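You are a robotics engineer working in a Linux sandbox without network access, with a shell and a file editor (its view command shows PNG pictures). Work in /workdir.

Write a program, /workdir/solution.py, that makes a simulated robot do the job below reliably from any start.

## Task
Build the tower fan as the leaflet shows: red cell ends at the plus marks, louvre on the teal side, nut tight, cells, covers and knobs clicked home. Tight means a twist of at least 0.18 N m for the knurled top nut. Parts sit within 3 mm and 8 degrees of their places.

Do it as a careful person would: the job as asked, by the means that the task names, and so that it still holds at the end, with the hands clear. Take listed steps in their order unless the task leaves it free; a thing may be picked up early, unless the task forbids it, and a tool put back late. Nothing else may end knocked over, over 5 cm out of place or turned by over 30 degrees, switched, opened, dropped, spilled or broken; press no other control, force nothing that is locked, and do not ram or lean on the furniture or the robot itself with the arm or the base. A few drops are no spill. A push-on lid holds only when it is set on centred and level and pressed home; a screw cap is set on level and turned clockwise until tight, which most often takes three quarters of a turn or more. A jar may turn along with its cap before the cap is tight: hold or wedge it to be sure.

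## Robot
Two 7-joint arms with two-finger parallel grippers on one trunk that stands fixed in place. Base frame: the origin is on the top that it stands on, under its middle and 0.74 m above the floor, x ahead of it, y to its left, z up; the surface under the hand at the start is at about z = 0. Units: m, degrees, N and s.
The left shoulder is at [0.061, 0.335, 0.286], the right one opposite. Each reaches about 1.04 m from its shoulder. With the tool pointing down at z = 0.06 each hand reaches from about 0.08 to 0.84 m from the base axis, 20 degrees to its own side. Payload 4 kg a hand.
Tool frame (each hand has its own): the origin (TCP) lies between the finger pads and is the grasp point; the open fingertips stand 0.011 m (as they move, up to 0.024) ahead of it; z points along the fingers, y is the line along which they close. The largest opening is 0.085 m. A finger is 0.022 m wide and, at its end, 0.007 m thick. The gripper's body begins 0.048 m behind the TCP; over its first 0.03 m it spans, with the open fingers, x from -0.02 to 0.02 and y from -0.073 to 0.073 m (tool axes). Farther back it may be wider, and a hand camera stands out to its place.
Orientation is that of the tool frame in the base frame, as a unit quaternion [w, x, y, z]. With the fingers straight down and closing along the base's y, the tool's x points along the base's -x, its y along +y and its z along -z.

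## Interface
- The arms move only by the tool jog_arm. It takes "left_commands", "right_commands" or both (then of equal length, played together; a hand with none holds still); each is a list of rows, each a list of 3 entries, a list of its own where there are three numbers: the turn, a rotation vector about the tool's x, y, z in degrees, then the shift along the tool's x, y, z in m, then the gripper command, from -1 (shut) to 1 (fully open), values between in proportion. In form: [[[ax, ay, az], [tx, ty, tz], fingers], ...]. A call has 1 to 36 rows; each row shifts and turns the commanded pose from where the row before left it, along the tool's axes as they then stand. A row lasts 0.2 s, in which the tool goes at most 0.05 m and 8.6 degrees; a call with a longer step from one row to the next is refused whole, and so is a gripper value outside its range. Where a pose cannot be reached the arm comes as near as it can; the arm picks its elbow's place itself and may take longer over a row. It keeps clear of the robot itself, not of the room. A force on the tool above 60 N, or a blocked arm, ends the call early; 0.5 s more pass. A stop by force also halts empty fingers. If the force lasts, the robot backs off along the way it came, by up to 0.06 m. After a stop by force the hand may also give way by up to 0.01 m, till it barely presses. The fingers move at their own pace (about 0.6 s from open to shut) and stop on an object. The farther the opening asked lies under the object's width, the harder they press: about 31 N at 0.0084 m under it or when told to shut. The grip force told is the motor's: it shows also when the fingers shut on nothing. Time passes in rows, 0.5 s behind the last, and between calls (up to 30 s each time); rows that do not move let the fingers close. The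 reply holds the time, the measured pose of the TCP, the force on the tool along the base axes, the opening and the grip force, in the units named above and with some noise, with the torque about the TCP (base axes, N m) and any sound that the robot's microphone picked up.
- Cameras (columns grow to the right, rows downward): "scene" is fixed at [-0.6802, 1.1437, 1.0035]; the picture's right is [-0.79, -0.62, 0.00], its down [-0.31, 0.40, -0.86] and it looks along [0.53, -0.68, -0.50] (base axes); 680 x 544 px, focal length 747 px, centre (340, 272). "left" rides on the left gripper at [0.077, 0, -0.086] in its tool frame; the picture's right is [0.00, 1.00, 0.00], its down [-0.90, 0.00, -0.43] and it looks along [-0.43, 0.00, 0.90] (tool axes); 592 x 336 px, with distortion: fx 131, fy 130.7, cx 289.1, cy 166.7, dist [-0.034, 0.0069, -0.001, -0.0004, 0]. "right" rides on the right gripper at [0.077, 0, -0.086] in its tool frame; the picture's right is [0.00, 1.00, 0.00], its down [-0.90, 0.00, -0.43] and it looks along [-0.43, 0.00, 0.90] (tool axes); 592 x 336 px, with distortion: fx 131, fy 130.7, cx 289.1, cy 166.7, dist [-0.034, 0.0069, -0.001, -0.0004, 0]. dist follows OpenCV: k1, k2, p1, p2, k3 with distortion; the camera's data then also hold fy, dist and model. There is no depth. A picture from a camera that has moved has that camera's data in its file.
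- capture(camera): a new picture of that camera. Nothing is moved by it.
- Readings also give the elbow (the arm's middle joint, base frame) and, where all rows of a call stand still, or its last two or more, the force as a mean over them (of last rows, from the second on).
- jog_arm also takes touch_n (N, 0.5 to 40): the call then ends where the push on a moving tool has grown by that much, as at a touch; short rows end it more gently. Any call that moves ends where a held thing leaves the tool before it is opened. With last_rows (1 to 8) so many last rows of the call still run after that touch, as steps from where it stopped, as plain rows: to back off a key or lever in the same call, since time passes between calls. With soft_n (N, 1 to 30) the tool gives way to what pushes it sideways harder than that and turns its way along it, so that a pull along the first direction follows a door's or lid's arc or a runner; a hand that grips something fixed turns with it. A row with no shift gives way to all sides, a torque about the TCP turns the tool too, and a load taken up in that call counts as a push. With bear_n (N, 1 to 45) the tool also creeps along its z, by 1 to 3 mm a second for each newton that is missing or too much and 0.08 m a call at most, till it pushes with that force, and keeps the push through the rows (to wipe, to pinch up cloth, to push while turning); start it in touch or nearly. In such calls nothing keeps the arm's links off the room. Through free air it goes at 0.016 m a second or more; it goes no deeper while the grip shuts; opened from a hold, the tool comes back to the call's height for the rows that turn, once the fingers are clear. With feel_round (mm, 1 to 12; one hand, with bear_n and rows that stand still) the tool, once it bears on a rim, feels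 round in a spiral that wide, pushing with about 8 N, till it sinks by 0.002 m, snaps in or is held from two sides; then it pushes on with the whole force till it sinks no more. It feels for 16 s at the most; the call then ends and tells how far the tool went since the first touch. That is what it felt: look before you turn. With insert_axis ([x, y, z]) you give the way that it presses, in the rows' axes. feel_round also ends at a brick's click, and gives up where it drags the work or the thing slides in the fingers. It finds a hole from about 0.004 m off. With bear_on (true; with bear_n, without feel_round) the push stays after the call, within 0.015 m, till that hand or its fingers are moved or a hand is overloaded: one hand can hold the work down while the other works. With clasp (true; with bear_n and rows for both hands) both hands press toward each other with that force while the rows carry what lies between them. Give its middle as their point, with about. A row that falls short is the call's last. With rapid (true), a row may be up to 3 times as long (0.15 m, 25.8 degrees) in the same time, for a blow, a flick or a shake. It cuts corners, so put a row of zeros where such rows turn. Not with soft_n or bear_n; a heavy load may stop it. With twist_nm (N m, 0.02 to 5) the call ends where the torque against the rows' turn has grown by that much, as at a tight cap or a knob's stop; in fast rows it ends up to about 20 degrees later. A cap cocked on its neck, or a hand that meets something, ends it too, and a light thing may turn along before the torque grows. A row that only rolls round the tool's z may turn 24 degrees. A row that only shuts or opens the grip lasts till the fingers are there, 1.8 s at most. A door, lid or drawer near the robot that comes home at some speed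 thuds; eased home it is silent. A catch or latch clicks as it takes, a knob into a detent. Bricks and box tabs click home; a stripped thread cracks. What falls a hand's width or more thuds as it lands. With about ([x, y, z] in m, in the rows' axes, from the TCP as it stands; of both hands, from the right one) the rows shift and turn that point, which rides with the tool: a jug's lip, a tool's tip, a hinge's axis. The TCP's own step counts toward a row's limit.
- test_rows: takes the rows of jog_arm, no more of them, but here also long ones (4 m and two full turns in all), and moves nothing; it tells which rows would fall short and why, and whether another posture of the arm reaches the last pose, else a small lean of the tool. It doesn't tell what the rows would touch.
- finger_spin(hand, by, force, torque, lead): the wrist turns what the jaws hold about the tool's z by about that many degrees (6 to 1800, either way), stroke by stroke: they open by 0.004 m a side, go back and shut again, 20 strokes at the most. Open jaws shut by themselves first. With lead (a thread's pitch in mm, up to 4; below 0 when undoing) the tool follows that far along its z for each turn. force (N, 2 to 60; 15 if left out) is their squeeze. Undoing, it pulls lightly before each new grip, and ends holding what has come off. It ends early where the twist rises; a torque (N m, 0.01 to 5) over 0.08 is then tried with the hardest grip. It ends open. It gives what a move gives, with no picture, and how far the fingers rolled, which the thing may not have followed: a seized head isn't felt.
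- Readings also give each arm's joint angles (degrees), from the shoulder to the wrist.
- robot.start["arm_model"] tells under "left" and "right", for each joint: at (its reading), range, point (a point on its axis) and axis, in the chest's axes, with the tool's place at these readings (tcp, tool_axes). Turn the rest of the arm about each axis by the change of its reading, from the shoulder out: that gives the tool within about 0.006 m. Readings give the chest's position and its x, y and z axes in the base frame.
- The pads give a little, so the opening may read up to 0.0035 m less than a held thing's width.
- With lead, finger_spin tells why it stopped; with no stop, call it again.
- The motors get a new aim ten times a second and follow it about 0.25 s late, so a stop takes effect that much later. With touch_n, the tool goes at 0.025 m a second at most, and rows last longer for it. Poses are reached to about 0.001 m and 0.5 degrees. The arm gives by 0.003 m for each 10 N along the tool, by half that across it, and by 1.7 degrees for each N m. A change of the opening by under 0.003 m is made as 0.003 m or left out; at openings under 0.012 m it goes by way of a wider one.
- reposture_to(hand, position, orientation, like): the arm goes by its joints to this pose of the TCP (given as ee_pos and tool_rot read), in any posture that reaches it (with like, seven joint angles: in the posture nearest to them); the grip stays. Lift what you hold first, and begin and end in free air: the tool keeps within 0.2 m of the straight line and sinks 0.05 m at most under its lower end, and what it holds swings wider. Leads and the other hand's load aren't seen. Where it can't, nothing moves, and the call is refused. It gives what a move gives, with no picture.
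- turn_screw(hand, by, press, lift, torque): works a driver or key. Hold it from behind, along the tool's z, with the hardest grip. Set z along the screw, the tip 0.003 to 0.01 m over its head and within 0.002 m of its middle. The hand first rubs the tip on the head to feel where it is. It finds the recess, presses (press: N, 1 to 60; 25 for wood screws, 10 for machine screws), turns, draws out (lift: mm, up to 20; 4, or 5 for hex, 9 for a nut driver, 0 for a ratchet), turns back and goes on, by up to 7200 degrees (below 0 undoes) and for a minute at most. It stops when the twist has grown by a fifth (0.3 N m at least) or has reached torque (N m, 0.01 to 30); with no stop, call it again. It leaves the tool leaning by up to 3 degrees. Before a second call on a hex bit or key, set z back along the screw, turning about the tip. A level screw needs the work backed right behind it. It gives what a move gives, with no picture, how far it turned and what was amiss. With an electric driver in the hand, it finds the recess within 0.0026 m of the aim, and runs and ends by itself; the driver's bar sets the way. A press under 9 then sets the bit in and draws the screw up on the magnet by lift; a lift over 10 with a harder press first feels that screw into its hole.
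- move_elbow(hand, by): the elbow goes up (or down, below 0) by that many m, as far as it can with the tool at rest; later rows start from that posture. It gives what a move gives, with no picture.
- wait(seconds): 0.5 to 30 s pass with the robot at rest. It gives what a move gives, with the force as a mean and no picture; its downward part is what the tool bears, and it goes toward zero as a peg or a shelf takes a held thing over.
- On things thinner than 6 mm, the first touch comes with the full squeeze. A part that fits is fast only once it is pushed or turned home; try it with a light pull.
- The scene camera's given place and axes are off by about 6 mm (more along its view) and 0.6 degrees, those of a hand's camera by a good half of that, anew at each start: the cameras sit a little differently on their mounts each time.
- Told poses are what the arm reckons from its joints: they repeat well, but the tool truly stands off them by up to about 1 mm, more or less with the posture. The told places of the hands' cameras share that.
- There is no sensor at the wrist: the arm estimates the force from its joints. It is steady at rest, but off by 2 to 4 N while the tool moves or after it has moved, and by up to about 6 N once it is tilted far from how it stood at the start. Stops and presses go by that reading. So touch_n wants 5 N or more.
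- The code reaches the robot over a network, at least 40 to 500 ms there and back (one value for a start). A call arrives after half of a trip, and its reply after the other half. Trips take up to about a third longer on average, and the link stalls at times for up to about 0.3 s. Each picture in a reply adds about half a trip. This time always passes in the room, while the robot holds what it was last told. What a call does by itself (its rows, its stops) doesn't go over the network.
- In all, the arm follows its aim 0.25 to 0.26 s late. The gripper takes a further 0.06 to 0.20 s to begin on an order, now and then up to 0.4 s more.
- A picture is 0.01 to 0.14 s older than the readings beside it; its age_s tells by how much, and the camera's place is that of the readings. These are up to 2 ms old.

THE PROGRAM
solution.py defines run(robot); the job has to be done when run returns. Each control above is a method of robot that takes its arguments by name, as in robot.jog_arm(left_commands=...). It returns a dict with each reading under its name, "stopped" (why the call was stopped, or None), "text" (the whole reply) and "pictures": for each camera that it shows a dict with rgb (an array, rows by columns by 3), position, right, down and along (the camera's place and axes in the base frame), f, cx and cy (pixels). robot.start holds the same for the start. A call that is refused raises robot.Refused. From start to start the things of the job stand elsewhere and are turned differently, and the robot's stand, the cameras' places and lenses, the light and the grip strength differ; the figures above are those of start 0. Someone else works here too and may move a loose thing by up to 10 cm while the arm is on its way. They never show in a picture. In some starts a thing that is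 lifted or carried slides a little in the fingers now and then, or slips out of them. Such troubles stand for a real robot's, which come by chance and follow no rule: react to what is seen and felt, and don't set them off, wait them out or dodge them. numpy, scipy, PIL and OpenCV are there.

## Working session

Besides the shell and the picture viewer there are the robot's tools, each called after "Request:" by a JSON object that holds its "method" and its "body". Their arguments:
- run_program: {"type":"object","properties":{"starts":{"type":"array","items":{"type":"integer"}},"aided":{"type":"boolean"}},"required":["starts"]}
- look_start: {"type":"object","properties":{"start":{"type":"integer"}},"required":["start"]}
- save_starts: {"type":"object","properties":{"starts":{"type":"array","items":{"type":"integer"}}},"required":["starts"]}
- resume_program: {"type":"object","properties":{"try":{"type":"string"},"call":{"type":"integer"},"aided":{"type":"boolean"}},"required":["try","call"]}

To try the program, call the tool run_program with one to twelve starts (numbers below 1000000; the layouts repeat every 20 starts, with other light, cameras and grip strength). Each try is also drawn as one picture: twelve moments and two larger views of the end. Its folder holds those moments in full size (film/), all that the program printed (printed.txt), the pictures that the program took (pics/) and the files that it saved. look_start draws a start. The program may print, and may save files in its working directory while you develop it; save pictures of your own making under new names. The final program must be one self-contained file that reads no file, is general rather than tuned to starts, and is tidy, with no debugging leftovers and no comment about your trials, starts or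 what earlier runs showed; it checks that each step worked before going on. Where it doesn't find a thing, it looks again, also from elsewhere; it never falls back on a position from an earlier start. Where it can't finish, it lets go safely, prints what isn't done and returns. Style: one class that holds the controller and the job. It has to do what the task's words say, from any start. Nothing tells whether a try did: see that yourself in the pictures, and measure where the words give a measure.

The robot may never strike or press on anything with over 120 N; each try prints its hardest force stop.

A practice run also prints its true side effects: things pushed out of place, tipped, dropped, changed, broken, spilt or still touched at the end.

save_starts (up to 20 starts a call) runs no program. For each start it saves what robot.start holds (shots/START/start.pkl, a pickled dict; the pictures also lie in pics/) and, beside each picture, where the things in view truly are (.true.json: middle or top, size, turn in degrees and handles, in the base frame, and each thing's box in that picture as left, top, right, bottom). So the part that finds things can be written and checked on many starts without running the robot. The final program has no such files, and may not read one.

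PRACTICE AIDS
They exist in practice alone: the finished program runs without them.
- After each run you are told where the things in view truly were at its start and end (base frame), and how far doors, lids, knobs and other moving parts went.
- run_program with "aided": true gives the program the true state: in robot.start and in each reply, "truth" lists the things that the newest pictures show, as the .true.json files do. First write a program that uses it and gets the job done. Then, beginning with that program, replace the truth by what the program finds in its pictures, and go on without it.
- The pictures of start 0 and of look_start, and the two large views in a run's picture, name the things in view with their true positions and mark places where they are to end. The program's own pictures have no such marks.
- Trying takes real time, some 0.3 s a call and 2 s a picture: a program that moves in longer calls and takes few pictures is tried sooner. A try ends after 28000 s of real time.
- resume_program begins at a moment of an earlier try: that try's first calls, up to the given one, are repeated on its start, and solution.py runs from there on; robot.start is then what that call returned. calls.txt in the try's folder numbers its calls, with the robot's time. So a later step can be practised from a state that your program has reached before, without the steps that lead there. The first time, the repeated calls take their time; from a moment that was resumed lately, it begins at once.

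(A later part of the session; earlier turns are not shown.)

View /workdir/v/a.png

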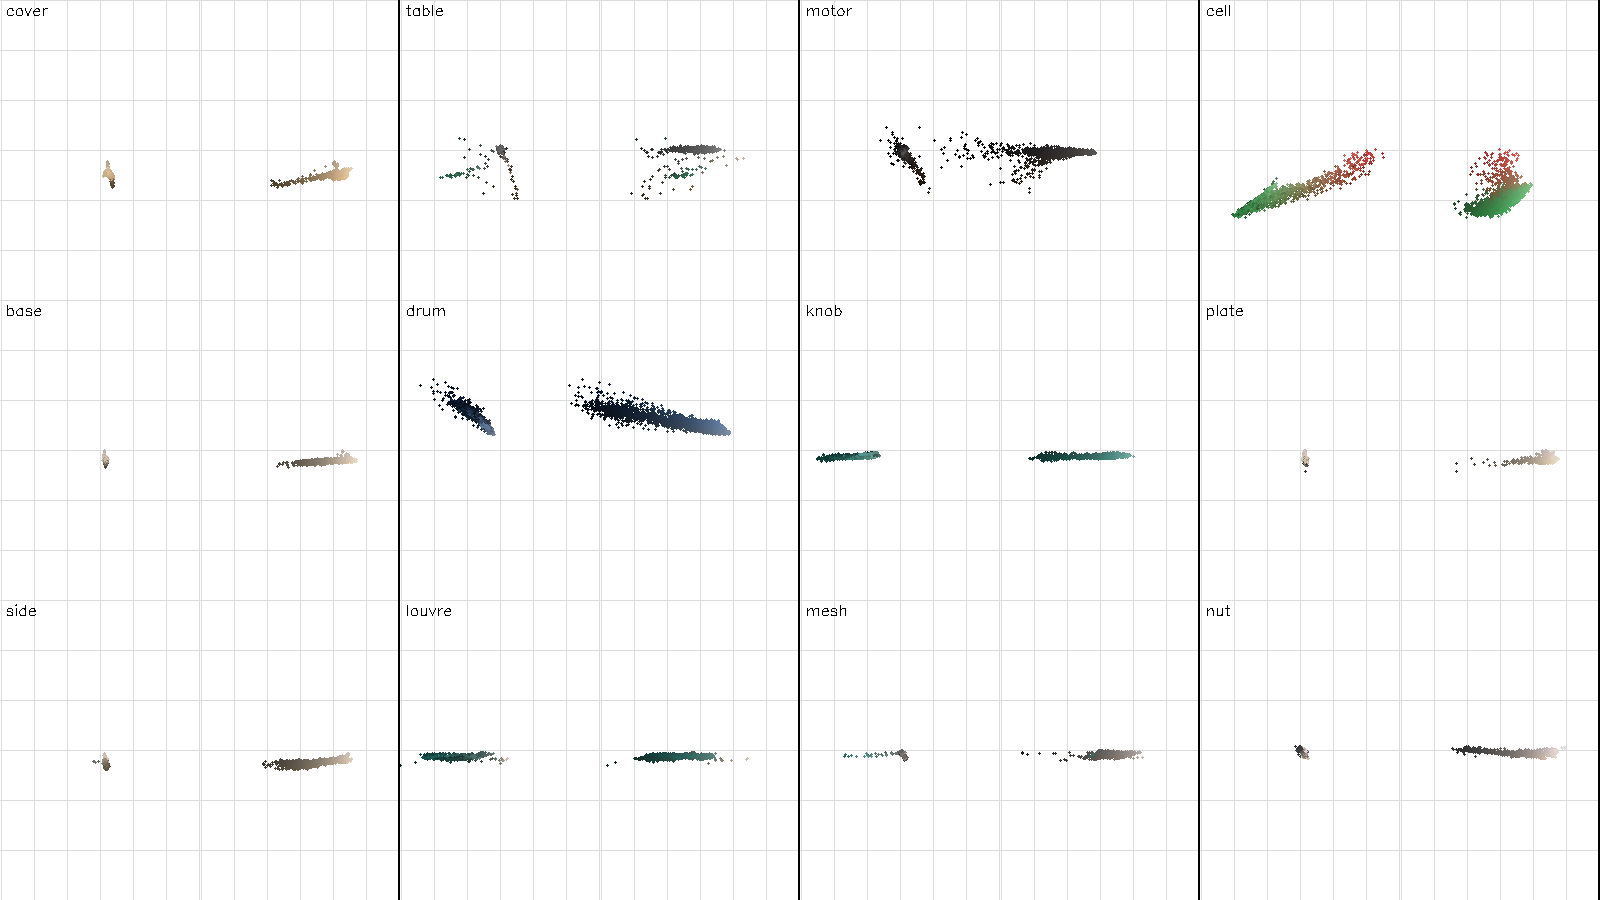

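```bash
cd /workdir && ls && wc -l src/* tails/* && cat src/a_geometry.py src/b_shapes.py
```

```text
__pycache__
build.sh
c1.py
c2.py
c3.py
c4.py
cal15L.npy
dev.py
e1.py
lay.py
lib0.py
mont.py
off.py
p1.py
p2.py
pics
runs
shots
solution.py
src
start0
t1.py
t2.py
t3.py
t4.py
t5.py
t6.py
t7.py
t8.py
t9.py
tails
v
  182 src/a_geometry.py
  128 src/b_shapes.py
   70 src/c_parts.py
  133 src/d_planning.py
  238 src/e_edges.py
  141 src/k_motion.py
   34 src/l_plan.py
   25 tails/common.py
   86 tails/x1.py
   20 tails/x2.py
 1057 total
import itertools
from collections import namedtuple
from types import SimpleNamespace

import cv2
import numpy as np
from scipy.ndimage import gaussian_filter1d, maximum_filter
from scipy.sparse.csgraph import dijkstra
from scipy.spatial.transform import Rotation

MM = 0.001
HANDS = ("left", "right")
EX, EY, EZ = np.eye(3)


# ---------------------------------------------------------------- poses

def spin(axis, degrees):
    """Rotation matrix about an axis."""
    return Rotation.from_rotvec(np.radians(degrees) * np.asarray(axis, float)).as_matrix()


def frame(position=(0, 0, 0), rotation=None):
    """4 x 4 pose."""
    pose = np.eye(4)
    pose[:3, 3] = position
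    if rotation is not None:
        pose[:3, :3] = rotation
    return pose


def standing(x, y, z=0.0, yaw=0.0):
    """Pose of an upright thing."""
    return frame((x, y, z), spin(EZ, yaw))


def inverse(pose):
    return frame(-pose[:3, :3].T @ pose[:3, 3], pose[:3, :3].T)


def apply(pose, points):
    return np.asarray(points, float) @ pose[:3, :3].T + pose[:3, 3]


def shifted(pose, offset):
    """The pose moved along the base frame's axes."""
    return frame(pose[:3, 3] + offset, pose[:3, :3])


def raised(pose, height):
    return shifted(pose, EZ * height)


def twisted(pose, twist):
    """The pose after a small shift and turn (6 numbers, m and rad) in its own axes."""
    return pose @ frame(twist[:3], Rotation.from_rotvec(twist[3:]).as_matrix())


def rotation_vector(rotation):
    return Rotation.from_matrix(rotation).as_rotvec()


def gap(a, b):
    """Distance (m) and angle (degrees) between two poses."""
    return (float(np.linalg.norm(a[:3, 3] - b[:3, 3])),
            float(np.degrees(np.linalg.norm(rotation_vector(a[:3, :3].T @ b[:3, :3])))))


def blend(a, b, share):
    turn = Rotation.from_rotvec(share * rotation_vector(a[:3, :3].T @ b[:3, :3])).as_matrix()
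    return frame(a[:3, 3] + share * (b[:3, 3] - a[:3, 3]), a[:3, :3] @ turn)


def yaw_of(pose):
    return float(np.degrees(np.arctan2(pose[1, 0], pose[0, 0])))


def tilt_of(pose):
    return float(np.degrees(np.arccos(np.clip(pose[2, 2], -1, 1))))


def pointing_down(yaw, pitch=0.0, roll=0.0):
    """Tool rotation with the camera's side toward `yaw`; a positive pitch lifts the camera's side."""
    return spin(EZ, yaw) @ np.diag([1.0, -1.0, -1.0]) @ spin(EX, roll) @ spin(EY, pitch)


def unit(vector):
    return vector / (np.linalg.norm(vector, axis=-1, keepdims=True) + 1e-12)


# ---------------------------------------------------------------- arm kinematics

Arm = namedtuple("Arm", "points axes tool_axes low high")


def turns(axes, angles):
    """Rotation matrices for a batch of angles (rad) about one axis, or about one axis each."""
    return Rotation.from_rotvec(np.asarray(axes) * angles[:, None]).as_matrix()


def arm_from_model(model, chest):
    """The told arm, turned back to where all joints read zero."""
    points = np.array(model["point"] + [model["tcp"]], float) + chest
    axes = unit(np.array(model["axis"], float))
    tool = np.array(model["tool_axes"], float).T
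    for j, angle in enumerate(model["at"]):
        back = spin(axes[j], -angle)
        points[j + 1:] = (points[j + 1:] - points[j]) @ back.T + points[j]
        axes[j + 1:] = axes[j + 1:] @ back.T
        tool = back @ tool
    limits = np.radians(model["range"])
    return Arm(points, axes, Rotation.from_matrix(tool).as_matrix(), limits[:, 0], limits[:, 1])


def forward(arm, joints):
    """Joint points (the TCP last), joint axes and tool rotation for a batch of postures."""
    count = len(joints)
    points, axes = np.empty((count, 8, 3)), np.empty((count, 7, 3))
    rotation = np.tile(np.eye(3), (count, 1, 1))
    points[:, 0] = arm.points[0]
    for j in range(7):
        axes[:, j] = rotation @ arm.axes[j]
        rotation = rotation @ turns(arm.axes[j], joints[:, j])
        points[:, j + 1] = points[:, j] + rotation @ (arm.points[j + 1] - arm.points[j])
    return points, axes, rotation @ arm.tool_axes


def tool_pose(arm, joints):
    points, _, rotation = forward(arm, joints[None])
    return frame(points[0, 7], rotation[0])


def follow(arm, joints, poses, rounds=5):
    """Postures next to `joints` that reach `poses`, and which of them truly do."""
    joints = joints.copy()
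    for _ in range(rounds + 1):
        points, axes, rotation = forward(arm, joints)
        error = np.hstack([poses[:, :3, 3] - points[:, 7],
                           0.3 * rotation_vector(poses[:, :3, :3] @ rotation.transpose(0, 2, 1))])
        jacobian = np.concatenate([np.cross(axes, points[:, 7:] - points[:, :7]), 0.3 * axes], 2)
        normal = jacobian.transpose(0, 2, 1) @ jacobian + 1e-5 * np.eye(6)
        step = (jacobian @ np.linalg.solve(normal, error[..., None]))[..., 0]
        joints += step * np.minimum(1, 0.4 / (np.abs(step).max(1, keepdims=True) + 1e-9))
    return joints, np.linalg.norm(error, axis=1) < 0.5 * MM


def postures(arm, poses, swivels):
    """Postures for each pose, by elbow swivel and wrist side: the poses' indices and the joints."""
    index, swivel, flip = (a.ravel() for a in np.meshgrid(
        np.arange(len(poses)), np.radians(swivels), (1, -1), indexing="ij"))
    goal = poses[index]
    upper, fore, hand = np.diff(arm.points[[1, 3, 5, 7], 2])
    reach = goal[:, :3, 3] - hand * goal[:, :3, 2] - (*arm.points[0, :2], arm.points[1, 2])
    length = np.linalg.norm(reach, axis=1).clip(0.2, upper + fore - 1e-4)[:, None]
    toward = unit(reach)
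    up = unit(EZ - toward * toward[:, 2:])
    along = (upper ** 2 - fore ** 2 + length ** 2) / (2 * length)
    elbow = toward * along + np.sqrt(upper ** 2 - along ** 2) * (
        np.cos(swivel)[:, None] * up + np.sin(swivel)[:, None] * np.cross(toward, up))
    q = np.zeros((len(goal), 7))
    ahead = np.where((elbow[:, :2] * toward[:, :2]).sum(1) < -0.02, -1, 1)
    q[:, 0] = np.arctan2(ahead * elbow[:, 1], ahead * elbow[:, 0])
    q[:, 1] = ahead * np.arccos(unit(elbow)[:, 2])
    rotation = turns(EZ, q[:, 0]) @ turns(EY, q[:, 1])
    lower = (unit(toward * length - elbow)[:, None] @ rotation)[:, 0]
    q[:, 2], q[:, 3] = np.arctan2(lower[:, 1], lower[:, 0]), np.arccos(lower[:, 2].clip(-1, 1))
    rotation = rotation @ turns(EZ, q[:, 2]) @ turns(EY, q[:, 3])
    wrist = rotation.transpose(0, 2, 1) @ goal[:, :3, :3] @ arm.tool_axes.T
    q[:, 4] = np.arctan2(flip * wrist[:, 1, 2], flip * wrist[:, 0, 2])
    q[:, 5] = flip * np.arccos(wrist[:, 2, 2].clip(-1, 1))
    q[:, 6] = np.arctan2(flip * wrist[:, 2, 1], -flip * wrist[:, 2, 0])
    q[:, ::2] *= np.sign(arm.axes[::2, 2])
    near = (limit_margin(arm, q) > -0.05) & (np.linalg.norm(reach, axis=1) < upper + fore)
    if not near.any():
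        return index[near], q[near]
    q, reached = follow(arm, q[near], goal[near], 4)
    return index[near][reached], q[reached]


def limit_margin(arm, joints):
    return np.minimum(joints - arm.low, arm.high - joints).min(-1)



# ---------------------------------------------------------------- solids

Solid = namedtuple("Solid", "pose half radius")


def block(x, y, z, radius=0.0):
    """A box between the given limits (mm), its upright edges rounded by `radius`."""
    limits = np.sort([x, y, z], axis=1) * MM
    return Solid(frame(limits.mean(1)), np.diff(limits, axis=1)[:, 0] / 2, radius * MM)


def slab(length, width, z, radius=0.0, x=0.0, y=0.0):
    return block((x - length / 2, x + length / 2), (y - width / 2, y + width / 2), z, radius)


def peg(diameter, z, x=0.0, y=0.0):
    return slab(diameter, diameter, z, diameter / 2, x, y)


def tube(a, b, radius):
    """A cylinder from one point to another (m)."""
    a, b = np.asarray(a, float), np.asarray(b, float)
    rotation = Rotation.align_vectors([unit(b - a)], [EZ])[0].as_matrix()
    return Solid(frame((a + b) / 2, rotation), np.array([radius, radius, np.linalg.norm(b - a) / 2]), radius)


def posed(pose, solids):
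    return [solid._replace(pose=pose @ solid.pose) for solid in solids]


def distance(solid, points):
    """Signed distance of points from a solid."""
    local = np.abs((points - solid.pose[:3, 3]) @ solid.pose[:3, :3]) - solid.half
    x, y, z = local[..., 0] + solid.radius, local[..., 1] + solid.radius, local[..., 2]
    flat = np.hypot(x.clip(0), y.clip(0)) + np.maximum(x, y).clip(None, 0) - solid.radius
    return np.hypot(flat.clip(0), z.clip(0)) + np.maximum(flat, z).clip(None, 0)


def clearance(solids, centres, radii, cap=0.03):
    """For each set of spheres (sets x spheres x 3), how far it keeps from the solids, up to `cap`."""
    result = np.full(len(centres), cap)
    if not len(centres):
        return result
    low, high = (centres - radii[:, None]).min(1), (centres + radii[:, None]).max(1)
    for solid in solids:
        middle, extent = solid.pose[:3, 3], np.abs(solid.pose[:3, :3]) @ solid.half + cap
        near = np.flatnonzero(((low < middle + extent) & (high > middle - extent)).all(1) & (result > 0))
        if len(near):
            result[near] = np.minimum(result[near], (distance(solid, centres[near]) - radii).min(1))
    return result


def beads_in(solids):
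    """Spheres (x, y, z, radius) that roughly fill the solids."""
    beads = []
    for solid in solids:
        radius = max(solid.half.min(), 5 * MM)
        spans = [np.linspace(-h, h, int(np.ceil(1.4 * h / radius)) + 1) for h in (solid.half - 0.7 * radius).clip(0)]
        beads += [(*apply(solid.pose, point), radius) for point in itertools.product(*spans)]
    return np.array(beads)


# ---------------------------------------------------------------- the robot's body

WIDEST = 85 * MM
MAST = [peg(112, (0, 100)), block((-115, 86), (-36, 36), (90, 135)), tube((0, 0, 0.12), (-0.15, 0, 0.75), 0.025),
        block((-300, 0), (-130, 130), (700, 950))]
TABLE = block((-2000, 2000), (-2000, 2000), (-200, 0))
UNSEEN_ROOM = [TABLE, block((380, 900), (-900, 900), (0, 185)), block((530, 900), (-900, 900), (0, 275))]


def fingertip(opening):
    """How far the fingertips stand ahead of the TCP."""
    return np.sqrt(0.0575 ** 2 - (opening / 2 - 0.0057) ** 2) - 0.033


def hand_beads(opening):
    """Spheres (x, y, z, radius in the tool's frame) that fill a hand, its camera and its wrist."""
    half, tip = opening / 2 / MM, fingertip(opening) / MM
    finger = [(x, half + 3.5, tip - 3.5, 3.5) for x in (-8, -2.7, 2.7, 8)]
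    finger += [(x, half + 6.5, tip - back, 6.5) for x in (-5, 5) for back in (12, 22, 32)]
    joint, corner = (half + 8, tip - 45), (half + 26, tip - 52)
    finger += [(x, y, z, 8) for x in (-12, 0, 12) for y, z in np.linspace(joint, (13, -70), 3)]
    finger += [(x, y, z, 10) for x in (-5, 5) for y, z in np.linspace(corner, (55 + half / 5, -82), 3)]
    finger += [(0, 20, -86, 21), (0, 42, -90, 15), (-38, 14, -97, 20), (-38, 14, -112, 20),
               (84, 10, -95, 18), (84, 10, -108, 18), (60, 25, -170, 28)]
    middle = [(0, 0, -back, radius) for back, radius in ((112, 41), (145, 44), (185, 46), (225, 46), (265, 46))]
    middle += [(56, 0, -124, 16), (76, 0, -124, 16), (62, 0, -170, 28)]
    return np.array(finger + [(x, -y, z, r) for x, y, z, r in finger] + middle) * MM


def placed_beads(poses, beads):
    return beads[:, :3] @ poses[:, :3, :3].transpose(0, 2, 1) + poses[:, None, :3, 3]


def tool_poses(points, rotation):
    poses = np.tile(np.eye(4), (len(points), 1, 1))
    poses[:, :3, :3], poses[:, :3, 3] = rotation, points[:, 7]
    return poses


def column(arm):
    return tube(arm.points[0] * (1, 1, 0), arm.points[0] * (1, 1, 0) + 0.3 * EZ, 0.056)


def arm_solids(arm, joints):
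    """An arm as an obstacle."""
    points, _, rotation = forward(arm, joints[None])
    ends = [(points[0, a], points[0, b], unit(points[0, b] - points[0, a])) for a, b in ((1, 3), (3, 5), (5, 6))]
    hand = [block((-58, 102), (-50, 50), (-190, -76)), block((-22, 22), (-75, 75), (-95, 25))]
    return ([column(arm)] + [tube(a - 0.05 * way, b + 0.05 * way, 0.056) for a, b, way in ends]
            + posed(frame(points[0, 7], rotation[0]), hand))


def arm_clearance(arm, joints, solids, beads):
    """For each posture, how far the arm and the `beads` that ride on its tool keep from solids and the arm itself."""
    points, _, rotation = forward(arm, joints)
    shoulder, elbow, wrist = points[:, 1:2], points[:, 3:4], points[:, 5:6]
    upper = shoulder + np.linspace(0.42, 1, 5)[:, None] * (elbow - shoulder)
    fore = elbow + np.linspace(0.2, 1, 5)[:, None] * (wrist - elbow)
    hand = placed_beads(tool_poses(points, rotation), beads)
    along = unit(elbow - shoulder)
    share = ((hand - shoulder) * along).sum(2, keepdims=True).clip(0, 0.42)
    own = (np.linalg.norm(hand - shoulder - share * along, axis=2) - beads[:, 3] - 0.056).min(1)
    links = clearance(solids, np.hstack([upper, fore]), np.full(10, 0.06))
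    return np.minimum(np.minimum(own, links), clearance(solids, hand, beads[:, 3]))
```

```bash
cd /workdir && cat src/c_parts.py src/d_planning.py
```

```text
# ---------------------------------------------------------------- the fan's parts
# The base's frame has its origin on the table, x toward the plus marks and the teal strip toward -y.
# Any other part's frame has its origin in the part's middle and z up as the part is built in.

Grip = namedtuple("Grip", "pose width cost")
Kind = namedtuple("Kind", "solids turns grips extras", defaults=[[]])
Step = namedtuple("Step", "name kind seat entry release push")


def grips(width, low, yaws, pitches, cost=0.0):
    """Grips across `width` (mm) whose pads reach down to `low` (mm over the part's middle)."""
    result = []
    for yaw, pitch in itertools.product(yaws, pitches):
        rotation, lean = pointing_down(yaw, pitch), np.sin(np.radians(pitch))
        tip = spin(EZ, yaw) @ np.array([10 * lean, 0, low + 11 * abs(lean)]) * MM
        pose = frame(tip - rotation[:, 2] * fingertip(width * MM), rotation)
        result.append(Grip(pose, width * MM, cost + (pitch / 60) ** 2))
    return result


def upright_turns(count):
    return [standing(0, 0, 0, yaw) for yaw in np.arange(count) * 360 / count]


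ROUND, TWOFOLD, KEYED = upright_turns(24), upright_turns(2), upright_turns(1)
LENGTHWISE, CROSSWISE = (0, 180), (90, 270)
LEANS = (0, 12, -12, 24, -24, 36, -36, 48, -48, 60)
ROD_LEANS = (0, -35, -42, 55, 62)
PANEL = Kind([slab(55, 3, (-58.5, 58.5))], TWOFOLD, grips(55, 38, CROSSWISE, LEANS))
KINDS = {
    "base": Kind([slab(108, 132, (2, 13.7), 12), peg(5.9, (13.7, 151.4))], ROUND, grips(6, 122, (0,), (0, -45, 45)),
                 [block((21.3 * s, 36.5 * s), (-30.3, 30.3), (13, 27)) for s in (-1, 1)]
                 + [block((-38, 38), (-68, -60), (0, 15))]),
    "cell": Kind([tube((-0.0325, 0, 0), (0.0325, 0, 0), 0.009)], KEYED, grips(18, -7, LENGTHWISE, LEANS + (30, -30))),
    "cover": Kind([slab(75, 29, (-11, 11))], TWOFOLD, grips(29, -6, LENGTHWISE, LEANS + (30, -30))),
    "motor": Kind([peg(40, (-9, 9))], ROUND, grips(40, -4, (0,), ROD_LEANS)),
    "drum": Kind([peg(39, (-16, 16))], ROUND, grips(39, -10, (0,), ROD_LEANS)),
    "side": Kind([slab(10, 54, (-59, 59))], KEYED, grips(54, 30, LENGTHWISE, LEANS)),
    "louvre": PANEL,
    "mesh": PANEL,
    "plate": Kind([slab(75, 58, (-11, 1), 3)] + [peg(4, (1, 11), x) for x in (-25, 25)],
                  TWOFOLD, grips(58, -8, LENGTHWISE, LEANS)),
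    "nut": Kind([peg(25, (-10, 10))], ROUND, grips(25, 0, (0,), (0,))),
    "knob": Kind([peg(16, (-7, 7))], ROUND, grips(16, -4, (0,), LEANS)),
}


def bulk(thing):
    """All that a thing takes up where it is."""
    return posed(thing.pose, KINDS[thing.kind].solids + KINDS[thing.kind].extras)


def step(name, kind, x, y, z, entry, yaw=0, release=0, push=0):
    """A part's seat on the base, how far above it the part meets the tower and is let go (mm), and its push (N)."""
    return Step(name, kind, standing(x * MM, y * MM, z * MM, yaw), entry * MM, release * MM, push)


STEPS = [
    step("first cell", "cell", 0, -46.2, 23, 14, push=30), step("second cell", "cell", 0, 46.2, 23, 14, push=30),
    step("first cover", "cover", 0, -46.2, 25, 19, push=30), step("second cover", "cover", 0, 46.2, 25, 19, push=30),
    step("ring motor", "motor", 0, 0, 23, 138, release=10),
    step("first drum", "drum", 0, 0, 48, 120), step("second drum", "drum", 0, 0, 80, 88),
    step("third drum", "drum", 0, 0, 112, 56),
    step("first side", "side", 28.8, 0, 73, 13, push=15), step("second side", "side", -28.8, 0, 73, 13, 180, push=15),
    step("louvre", "louvre", 0, -22, 72.5, 118, release=24), step("mesh", "mesh", 0, 22, 72.5, 118, release=24),
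    step("top plate", "plate", 0, 0, 138, 27, push=15), step("nut", "nut", 0, 0, 149, 15),
    step("first knob", "knob", 25, 0, 146, 10, push=30), step("second knob", "knob", -25, 0, 146, 10, push=30),
]


# ---------------------------------------------------------------- planning

Way = namedtuple("Way", "poses joints cost")
Plan = namedtuple("Plan", "hand grip way cost")
JOINT_WEIGHTS = np.array([1.0, 1.0, 0.8, 0.8, 0.5, 0.5, 0.25])
SWIVELS = (0, -25, 25, -55, 55)
TIGHTEST = 1.0 * MM
HOVER = 0.045
CARRY_HEIGHT = 0.185


def loosened(width):
    """The opening that lets go of a part."""
    return max(width + 6 * MM, 13 * MM)


def crowding(room):
    return 2 * (1 - room / 0.012).clip(0) ** 2


def best_way(arm, paths, beads, solids, near, bias=0.0):
    """The cheapest of some paths of tool poses (paths x poses x 4 x 4) with the posture at its start, or None."""
    count, length = paths.shape[:2]
    room = clearance(solids, placed_beads(paths.reshape(-1, 4, 4), beads), beads[:, 3]).reshape(count, length).min(1)
    open_paths = np.flatnonzero(room > TIGHTEST)
    if not len(open_paths):
        return None
    index, joints = postures(arm, paths[open_paths, -1], SWIVELS)
    index = open_paths[index]
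    cost = (crowding(room) + bias)[index]
    margin, wrist = np.full(len(index), np.inf), np.full(len(index), np.inf)
    for k in reversed(range(length)):
        if not len(index):
            return None
        joints, reached = follow(arm, joints, paths[index, k], 3)
        margin = np.minimum(margin, limit_margin(arm, joints))
        wrist = np.minimum(wrist, np.minimum(np.abs(joints[:, 5]), joints[:, 3] - 0.2))
        keep = reached & (margin > np.radians(2)) & (wrist > np.radians(6))
        if k in (0, length - 1):
            free = arm_clearance(arm, joints[keep], solids, beads[-1:])
            cost[keep] += np.where(free > 4 * MM, 0.5 * crowding(free / 2.5), np.inf)
            keep &= np.isfinite(cost)
        index, joints, cost, margin, wrist = (a[keep] for a in (index, joints, cost, margin, wrist))
    if not len(index):
        return None
    cost += (1 - margin / np.radians(15)).clip(0) ** 2 + (1 - wrist / np.radians(25)).clip(0) ** 2
    cost += 0.12 * np.linalg.norm((joints - near) * JOINT_WEIGHTS, axis=1) + 0.3 * np.abs(joints[:, 2])
    best = np.argmin(cost)
    return Way(paths[index[best]], joints[best], float(cost[best]))


def line(*corners, spacing=0.02):
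    """Poses along straight lines through the corners."""
    poses = [corners[0]]
    for a, b in zip(corners, corners[1:]):
        count = max(1, int(np.ceil(gap(a, b)[0] / spacing - 1e-6)))
        poses += [blend(a, b, (k + 1) / count) for k in range(count)]
    return np.array(poses)


def sweep_is_free(arm, a, b, solids, beads, needed):
    """Whether the arm can swing straight from one posture to another."""
    joints = np.linspace(a, b, int(np.linalg.norm((b - a) * JOINT_WEIGHTS) / 0.03) + 3)
    tool = forward(arm, joints)[0][:, 7]
    along = unit(tool[-1] - tool[0])
    share = ((tool - tool[0]) @ along).clip(0, np.linalg.norm(tool[-1] - tool[0]))
    if np.linalg.norm(tool - tool[0] - np.outer(share, along), axis=1).max() > 0.15:
        return False
    if tool[:, 2].min() < min(tool[0, 2], tool[-1, 2]) - 0.035:
        return False
    return all(arm_clearance(arm, part, solids, beads).min() > needed for part in (joints[1::4], joints[1:-1]))


def tool_track(arm, a, b):
    """The tool's poses, a row apart, in a straight swing from one posture to another."""
    fine = tool_poses(*forward(arm, np.linspace(a, b, 200))[::2])
    shift = np.linalg.norm(np.diff(fine[:, :3, 3], axis=0), axis=1)
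    turn = np.linalg.norm(rotation_vector(fine[:-1, :3, :3].transpose(0, 2, 1) @ fine[1:, :3, :3]), axis=1)
    rows = np.r_[0, np.cumsum(np.maximum(shift / 0.04, np.degrees(turn) / 7))]
    return fine[np.searchsorted(rows, np.linspace(0, rows[-1], int(rows[-1]) + 2)[1:]).clip(0, 199)]


def can_trace(arm, joints, track, end, solids):
    """Whether the arm, moving its joints as little as it can, follows a track freely and ends near `end`."""
    trace = [joints]
    for pose in track:
        posture, reached = follow(arm, trace[-1][None], pose[None], 3)
        if not reached[0] or np.abs(posture[0] - trace[-1]).max() > 0.3:
            return False
        trace.append(posture[0])
    trace = np.array(trace)
    return (np.abs(trace[-1] - end).max() < np.radians(35) and limit_margin(arm, trace).min() > np.radians(4)
            and arm_clearance(arm, trace, solids, hand_beads(0)[-1:]).min() > 0.01)


def find_route(arm, start, goal, solids, beads, rng):
    """Postures that lead from `start` to `goal` in free straight swings, or None."""
    ends = np.array([start, goal])
    room = np.minimum(arm_clearance(arm, ends, solids, beads), 0.022) - 2 * MM
    if sweep_is_free(arm, start, goal, solids, beads, room.min()):
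        return [goal]
    for spread in (0.06, 0.12, 0.2):
        seeds = start + rng.uniform(-0.15, 1.15, (120, 1)).clip(0, 1) * (goal - start)
        seeds += rng.normal(0, 2 * spread, seeds.shape)
        points, _, rotation = forward(arm, seeds)
        poses = tool_poses(points, rotation)
        poses[:, :2, 3] = (poses[:, :2, 3] + rng.normal(0, spread / 2, (120, 2))).clip((-0.2, -0.7), (0.45, 0.7))
        poses[:, 2, 3] = rng.uniform(0.16, 0.26 + spread, 120)
        nodes = follow(arm, seeds, poses, 4)[0]
        nodes = nodes[limit_margin(arm, nodes) > np.radians(5)]
        nodes = np.vstack([ends, nodes[arm_clearance(arm, nodes, solids, beads) > 0.025]])
        needed = np.r_[room, np.full(len(nodes) - 2, 0.02)]
        length = np.linalg.norm((nodes[:, None] - nodes) * JOINT_WEIGHTS, axis=2) + 0.5
        length[0, 1] = length[1, 0] = np.inf
        checked = set()
        for _ in range(150):
            before = dijkstra(length, indices=1, return_predecessors=True)[1]
            if before[0] < 0:
                break
            path = [0]
            while path[-1] != 1:
                path.append(before[path[-1]])
            for i, j in zip(path, path[1:]):
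                if (i, j) not in checked and not sweep_is_free(
                        arm, nodes[i], nodes[j], solids, beads, min(needed[i], needed[j])):
                    length[i, j] = length[j, i] = np.inf
                    break
                checked.add((i, j))
            else:
                return list(nodes[path[1:]])
    return None
```

```bash
cd /workdir && cat src/e_edges.py
```

```text
# ---------------------------------------------------------------- fitting shapes to pictures

View = namedtuple("View", "hand image told pose lens solids beads")
Edges = namedtuple("Edges", "points pull rim offsets strength peaks")
Fit = namedtuple("Fit", "pose support count")
CAMERA = frame((0.077, 0, -0.086), np.array([[0, -0.9027, -0.4302], [1, 0, 0], [0, -0.4302, 0.9027]]))
DRAWS = np.random.default_rng(1).normal(size=(1500, 6)).clip(-2.2, 2.2) * np.linspace(0, 1, 1500)[:, None] ** 0.2


def project(view, points):
    """Where points show in a picture; those behind the camera land outside it."""
    local = (points - view.pose[:3, 3]) @ view.pose[:3, :3]
    x, y = ((local[..., k] / local[..., 2].clip(1e-3)).clip(-3, 3) for k in (0, 1))
    fx, fy, cx, cy, k1, k2, p1, p2, k3 = view.lens
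    r = x * x + y * y
    scale = 1 + r * (k1 + r * (k2 + r * k3))
    pixels = np.stack([fx * (x * scale + 2 * p1 * x * y + p2 * (r + 2 * x * x)) + cx,
                       fy * (y * scale + p1 * (r + 2 * y * y) + 2 * p2 * x * y) + cy], -1)
    return np.where(local[..., 2:] > 0.01, pixels, -99.0)


def back_project(view, pixels, height=0.0):
    """The points at a height that pixels show; far away for those that look upward."""
    fx, fy, cx, cy, *distortion = view.lens
    flat = cv2.undistortPoints(pixels.reshape(-1, 1, 2).astype(float),
                               np.array([[fx, 0, cx], [0, fy, cy], [0, 0, 1]]), np.array(distortion))[:, 0]
    rays = np.column_stack([flat, np.ones(len(flat))]) @ view.pose[:3, :3].T
    return view.pose[:3, 3] + rays * (height - view.pose[2, 3]) / rays[:, 2:].clip(None, -1e-3)


def in_picture(view, pixels, border=3):
    return ((pixels > border) & (pixels < np.array(view.image.shape[1::-1]) - 1 - border)).all(-1)


def sample(image, pixels):
    flat = pixels.reshape(-1, 2).astype(np.float32)
    grid = np.resize(flat, (len(flat) // 1000 + 1, 1000, 2))
    values = cv2.remap(image, grid, None, cv2.INTER_LINEAR, borderMode=cv2.BORDER_REPLICATE)
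    return values.reshape(-1, *image.shape[2:])[:len(flat)].reshape(pixels.shape[:-1] + image.shape[2:])


def hidden(points, eye, solids, beads=None):
    """Which points the solids and spheres hide from an eye."""
    result = np.zeros(len(points), bool)
    if not len(points):
        return result
    rays = eye - points
    middle = points.mean(0)
    spread, sight = np.linalg.norm(points - middle, axis=1).max(), eye - middle
    for solid in solids:
        offset = solid.pose[:3, 3] - middle
        beside = offset - sight * np.clip(offset @ sight / (sight @ sight), 0, 1)
        if np.linalg.norm(beside) > spread + np.linalg.norm(solid.half):
            continue
        start, way = (points - solid.pose[:3, 3]) @ solid.pose[:3, :3], rays @ solid.pose[:3, :3] + 1e-12
        half = solid.half - 0.4 * MM
        if solid.radius < solid.half[0] - 1e-9:
            half = half - np.array([0.3, 0.3, 0]) * solid.radius
        ends = np.sort([(-half - start) / way, (half - start) / way], axis=0)
        enter, leave = ends[0].max(1).clip(0), ends[1].min(1).clip(None, 1)
        crossed = enter < leave
        if solid.radius >= solid.half[0] - 1e-9:
            nearest = (-(start * way)[:, :2].sum(1) / (way * way)[:, :2].sum(1)).clip(enter, leave)
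            crossed &= np.linalg.norm((start + nearest[:, None] * way)[:, :2], axis=1) < half[0]
        result |= crossed
    if beads is not None:
        toward = unit(-rays)
        along = (toward @ (beads[:, :3] - eye).T).clip(0, np.linalg.norm(rays, axis=1)[:, None])
        squared = ((beads[:, :3] - eye) ** 2).sum(1) - 2 * along * (toward @ (beads[:, :3] - eye).T) + along ** 2
        result |= (squared < beads[:, 3] ** 2).any(1)
    return result


def perimeter(solid, spacing):
    """Points round a solid's cross-section, and their outward normals."""
    corners = (solid.half[:2] - solid.radius) * np.array([[1, 1], [-1, 1], [-1, -1], [1, -1]])
    points, normals = [], []
    for k, corner in enumerate(corners):
        count = max(3, int(np.ceil(1.57 * solid.radius / spacing))) if solid.radius else 0
        angles = (k + (np.arange(count) + 0.5) / max(count, 1)) * np.pi / 2
        arc = np.column_stack([np.cos(angles), np.sin(angles)])
        side = corners[(k + 1) % 4] - corner
        count = int(np.ceil(np.linalg.norm(side) / spacing - 1e-6))
        normal = np.array([-np.sin(k * np.pi / 2), np.cos(k * np.pi / 2)])
        points += [corner + solid.radius * arc,
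                   corner + solid.radius * normal + np.outer((np.arange(count) + 0.5) / max(count, 1), side)]
        normals += [arc, np.tile(normal, (count, 1))]
    return np.vstack(points), np.vstack(normals)


def outline(solid, eye, spacing):
    """Points on the edges of a solid that face an eye, their tangents, and which of them are on its silhouette."""
    eye = apply(inverse(solid.pose), eye)
    ring, normals = perimeter(solid, spacing)
    facing = ((eye[:2] - ring) * normals).sum(1) > 0
    rows = []
    for sign in (1, -1):
        lid = sign * eye[2] > solid.half[2]
        height = np.full(len(ring), sign * solid.half[2])
        rows.append(np.column_stack([ring, height, -normals[:, 1], normals[:, 0], 0 * height, facing != lid])
                    [facing | lid])
    count = int(np.ceil(2 * solid.half[2] / spacing))
    heights = ((np.arange(count) + 0.5) / count * 2 - 1) * solid.half[2]
    turning = facing != np.roll(facing, -1)
    sharp = facing & ((normals * np.roll(normals, -1, 0)).sum(1) < 0.5)
    for k in np.flatnonzero(turning | sharp):
        between = normals[k] + normals[(k + 1) % len(ring)]
        centre = np.sign(between) * (solid.half[:2] - solid.radius)
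        away = eye[:2] - centre
        share = min(solid.radius / np.linalg.norm(away), 1)
        across = np.array([-away[1], away[0]]) * np.sqrt(1 - share ** 2)
        x, y = centre + solid.radius * unit(share * away + across * np.sign(across @ between))
        rows.append(np.array([(x, y, z, 0, 0, 1, turning[k]) for z in heights]))
    rows = np.vstack(rows)
    return apply(solid.pose, rows[:, :3]), rows[:, 3:6] @ solid.pose[:3, :3].T, rows[:, 6] > 0


def visible_outline(view, solids, others, spacing=2.0):
    """The edge points of solids that a view can show, about `spacing` pixels apart."""
    eye = view.pose[:3, 3]
    spacing *= np.linalg.norm(solids[0].pose[:3, 3] - eye) / view.lens[0]
    points, tangents, rim = map(np.concatenate, zip(*(outline(solid, eye, spacing) for solid in solids)))
    keep = in_picture(view, project(view, points))
    keep[keep] = ~hidden(points[keep], eye, solids + others + view.solids, view.beads)
    return points[keep], tangents[keep], rim[keep]


def measure(view, solids, others, reach):
    """The picture's contrast across each visible edge point of the solids, up to `reach` pixels from it."""
    points, tangents, rim = visible_outline(view, solids, others)
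    pixels = project(view, points)
    slopes = np.stack([project(view, points + 1e-4 * axis) - pixels for axis in np.eye(3)], -1) / 1e-4
    along = unit((slopes @ tangents[..., None])[..., 0])
    across = along[:, ::-1] * (1, -1)
    offsets = np.arange(-np.ceil(reach) - 1, np.ceil(reach) + 1.1, 0.5)
    lines = pixels[:, None] + offsets[:, None] * across[:, None]
    profile = sum(sample(view.image, lines + shift * along[:, None]) for shift in (-0.8, 0, 0.8)) / 3
    slope = gaussian_filter1d(profile, 1.0, axis=1, order=1, mode="nearest") * 2
    grey = slope.mean(2, keepdims=True)
    slope = np.sqrt(grey[..., 0] ** 2 + 2 * ((slope - grey) ** 2).mean(2))
    before, after = np.roll(slope, 1, 1), np.roll(slope, -1, 1)
    is_peak = (slope > before) & (slope >= after) & (np.abs(offsets) < offsets[-1] - 0.7)
    peaks = np.where(is_peak, offsets + 0.25 * (after - before) / (2 * slope - before - after + 1e-6), 99.0)
    return Edges(points, (across[:, None] @ slopes)[:, 0], rim, offsets, slope ** 2 / (slope ** 2 + 7.0 ** 2), peaks)


def leverage(edges, pivot):
    """By how many pixels each edge point moves across its edge for a twist in the pivot's axes."""
    turn = np.cross(edges.points - pivot[:3, 3], edges.pull)
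    return np.hstack([edges.pull @ pivot[:3, :3], turn @ pivot[:3, :3]])


def nearest_peaks(edges, expected, window):
    """For each edge point the likeliest contrast peak near its expected offset, and how much that counts."""
    weights = edges.strength * np.exp(-0.5 * ((edges.peaks - expected[:, None]) / window) ** 2)
    best = (np.arange(len(weights)), weights.argmax(1))
    return edges.peaks[best], weights[best] * np.where(edges.rim, 1.0, 0.5)


def merits(edges, offsets):
    """How well each set of offsets (sets x points) lies on contrast peaks."""
    closeness = np.exp(-0.5 * ((edges.peaks[:, None] - edges.offsets[:, None]) / 0.8) ** 2)
    table = (edges.strength[:, None] * closeness).max(2) * np.where(edges.rim, 1.0, 0.5)[:, None]
    index = np.rint(2 * (offsets - edges.offsets[0])).astype(int).clip(0, len(edges.offsets) - 1)
    return table[np.arange(len(table)), index].sum(1)


def settle(edge_sets, levers, start, sigma, prior):
    """The parameters, from `start` on, that bring the edge points onto peaks; `prior` and `sigma` hold them."""
    values = start
    for window in (1.3, 1.0, 0.7, 0.6):
        normal, right = np.eye(len(sigma)), prior / sigma
        for edges, lever in zip(edge_sets, levers):
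            peaks, weights = nearest_peaks(edges, lever @ values, window)
            weighted = (lever * sigma).T * weights / 0.6 ** 2
            normal, right = normal + weighted @ (lever * sigma), right + weighted @ peaks
        values = np.linalg.solve(normal, right) * sigma
    return values


def fit_shape(views, solids, pose, spread, others=(), pivot=None, rounds=2):
    """Fits solids at about `pose` to the pictures' edges.

    `spread` is how far it may be off along and about the pivot's axes (mm and degrees).
    """
    sigma = np.r_[np.multiply(spread[:3], MM), np.radians(spread[3:])] + 1e-7
    pivot = frame(pose[:3, 3]) if pivot is None else pivot
    in_pivot, total = inverse(pivot) @ pose, np.zeros(6)
    size = max(np.linalg.norm(apply(in_pivot, s.pose[:3, 3])) + np.linalg.norm(s.half) for s in solids)
    slack = 2 * max(sigma[:3].max(), size * sigma[3:].max())
    for attempt in range(rounds):
        reaches = [2 if attempt else min(2 + slack * v.lens[0] / gap(v.pose, pose)[0], 14) for v in views]
        edge_sets = [measure(view, posed(pose, solids), list(others), reach) for view, reach in zip(views, reaches)]
        levers = [leverage(edges, twisted(pivot, total)) for edges in edge_sets]
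        twist = np.zeros(6)
        if not attempt:
            merit = sum(merits(edges, (DRAWS * sigma) @ lever.T) for edges, lever in zip(edge_sets, levers))
            twist = DRAWS[np.argmax(merit - 0.4 * ((DRAWS * (sigma > 1e-6)) ** 2).sum(1))] * sigma
        twist = settle(edge_sets, levers, twist, sigma, -total)
        total = total + twist
        pose = twisted(pivot, total) @ in_pivot
    found = np.concatenate([nearest_peaks(e, lever @ twist, 0.7)[1][e.rim] for e, lever in zip(edge_sets, levers)])
    return Fit(pose, float(found.sum() / (len(found) + 3)), len(found))


def fit_mount(views, solids, pose, others=()):
    """A hand camera's offset on its mount and the pose of an upright thing, from several views of that thing."""
    sigma = np.r_[3 * MM, 3 * MM, 6 * MM, np.radians([0.35] * 3), np.full(2, 10 * MM), np.radians(3)]
    total = np.zeros(9)
    for attempt in range(5):
        views = [view._replace(pose=twisted(view.told, total[:6])) for view in views]
        edge_sets = [measure(view, posed(pose, solids), list(others), 2 if attempt else 9) for view in views]
        levers = [np.hstack([-leverage(edges, view.pose), leverage(edges, frame(pose[:3, 3]))[:, [0, 1, 5]]])
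                  for edges, view in zip(edge_sets, views)]
        change = np.zeros(9)
        if not attempt:
            draws = np.random.default_rng(2).normal(size=(6000, 9)) * sigma * np.r_[[0.7] * 6, [0.3] * 3]
            change = draws[np.argmax(sum(merits(e, draws @ lever.T) for e, lever in zip(edge_sets, levers)))]
        change = settle(edge_sets, levers, change, sigma, -total)
        total += change
        pose = shifted(frame(pose[:3, 3], spin(EZ, np.degrees(change[8])) @ pose[:3, :3]), np.r_[change[6:8], 0])
    support = [nearest_peaks(e, lever @ change, 0.7)[1][e.rim].sum() / (e.rim.sum() + 1)
               for e, lever in zip(edge_sets, levers)]
    return total[:6], pose, min(support)


def make_view(hand, picture, mount, opening, solids):
    """A hand camera's picture with what of the robot may hide things in it."""
    axes = np.column_stack([picture[name] for name in ("right", "down", "along")])
    told = frame(picture["position"], Rotation.from_matrix(axes).as_matrix())
    lens = (picture["f"], picture["fy"], picture["cx"], picture["cy"], *picture["dist"])
    beads = hand_beads(opening)
    beads = beads[beads[:, 0] < 0.03]
    beads = np.column_stack([apply(told @ inverse(CAMERA), beads[:, :3]), beads[:, 3] + 1.5 * MM])
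    image = cv2.GaussianBlur(picture["rgb"].astype(np.float32), (0, 0), 0.5)
    return View(hand, image, told, twisted(told, mount), lens, solids, beads)
```

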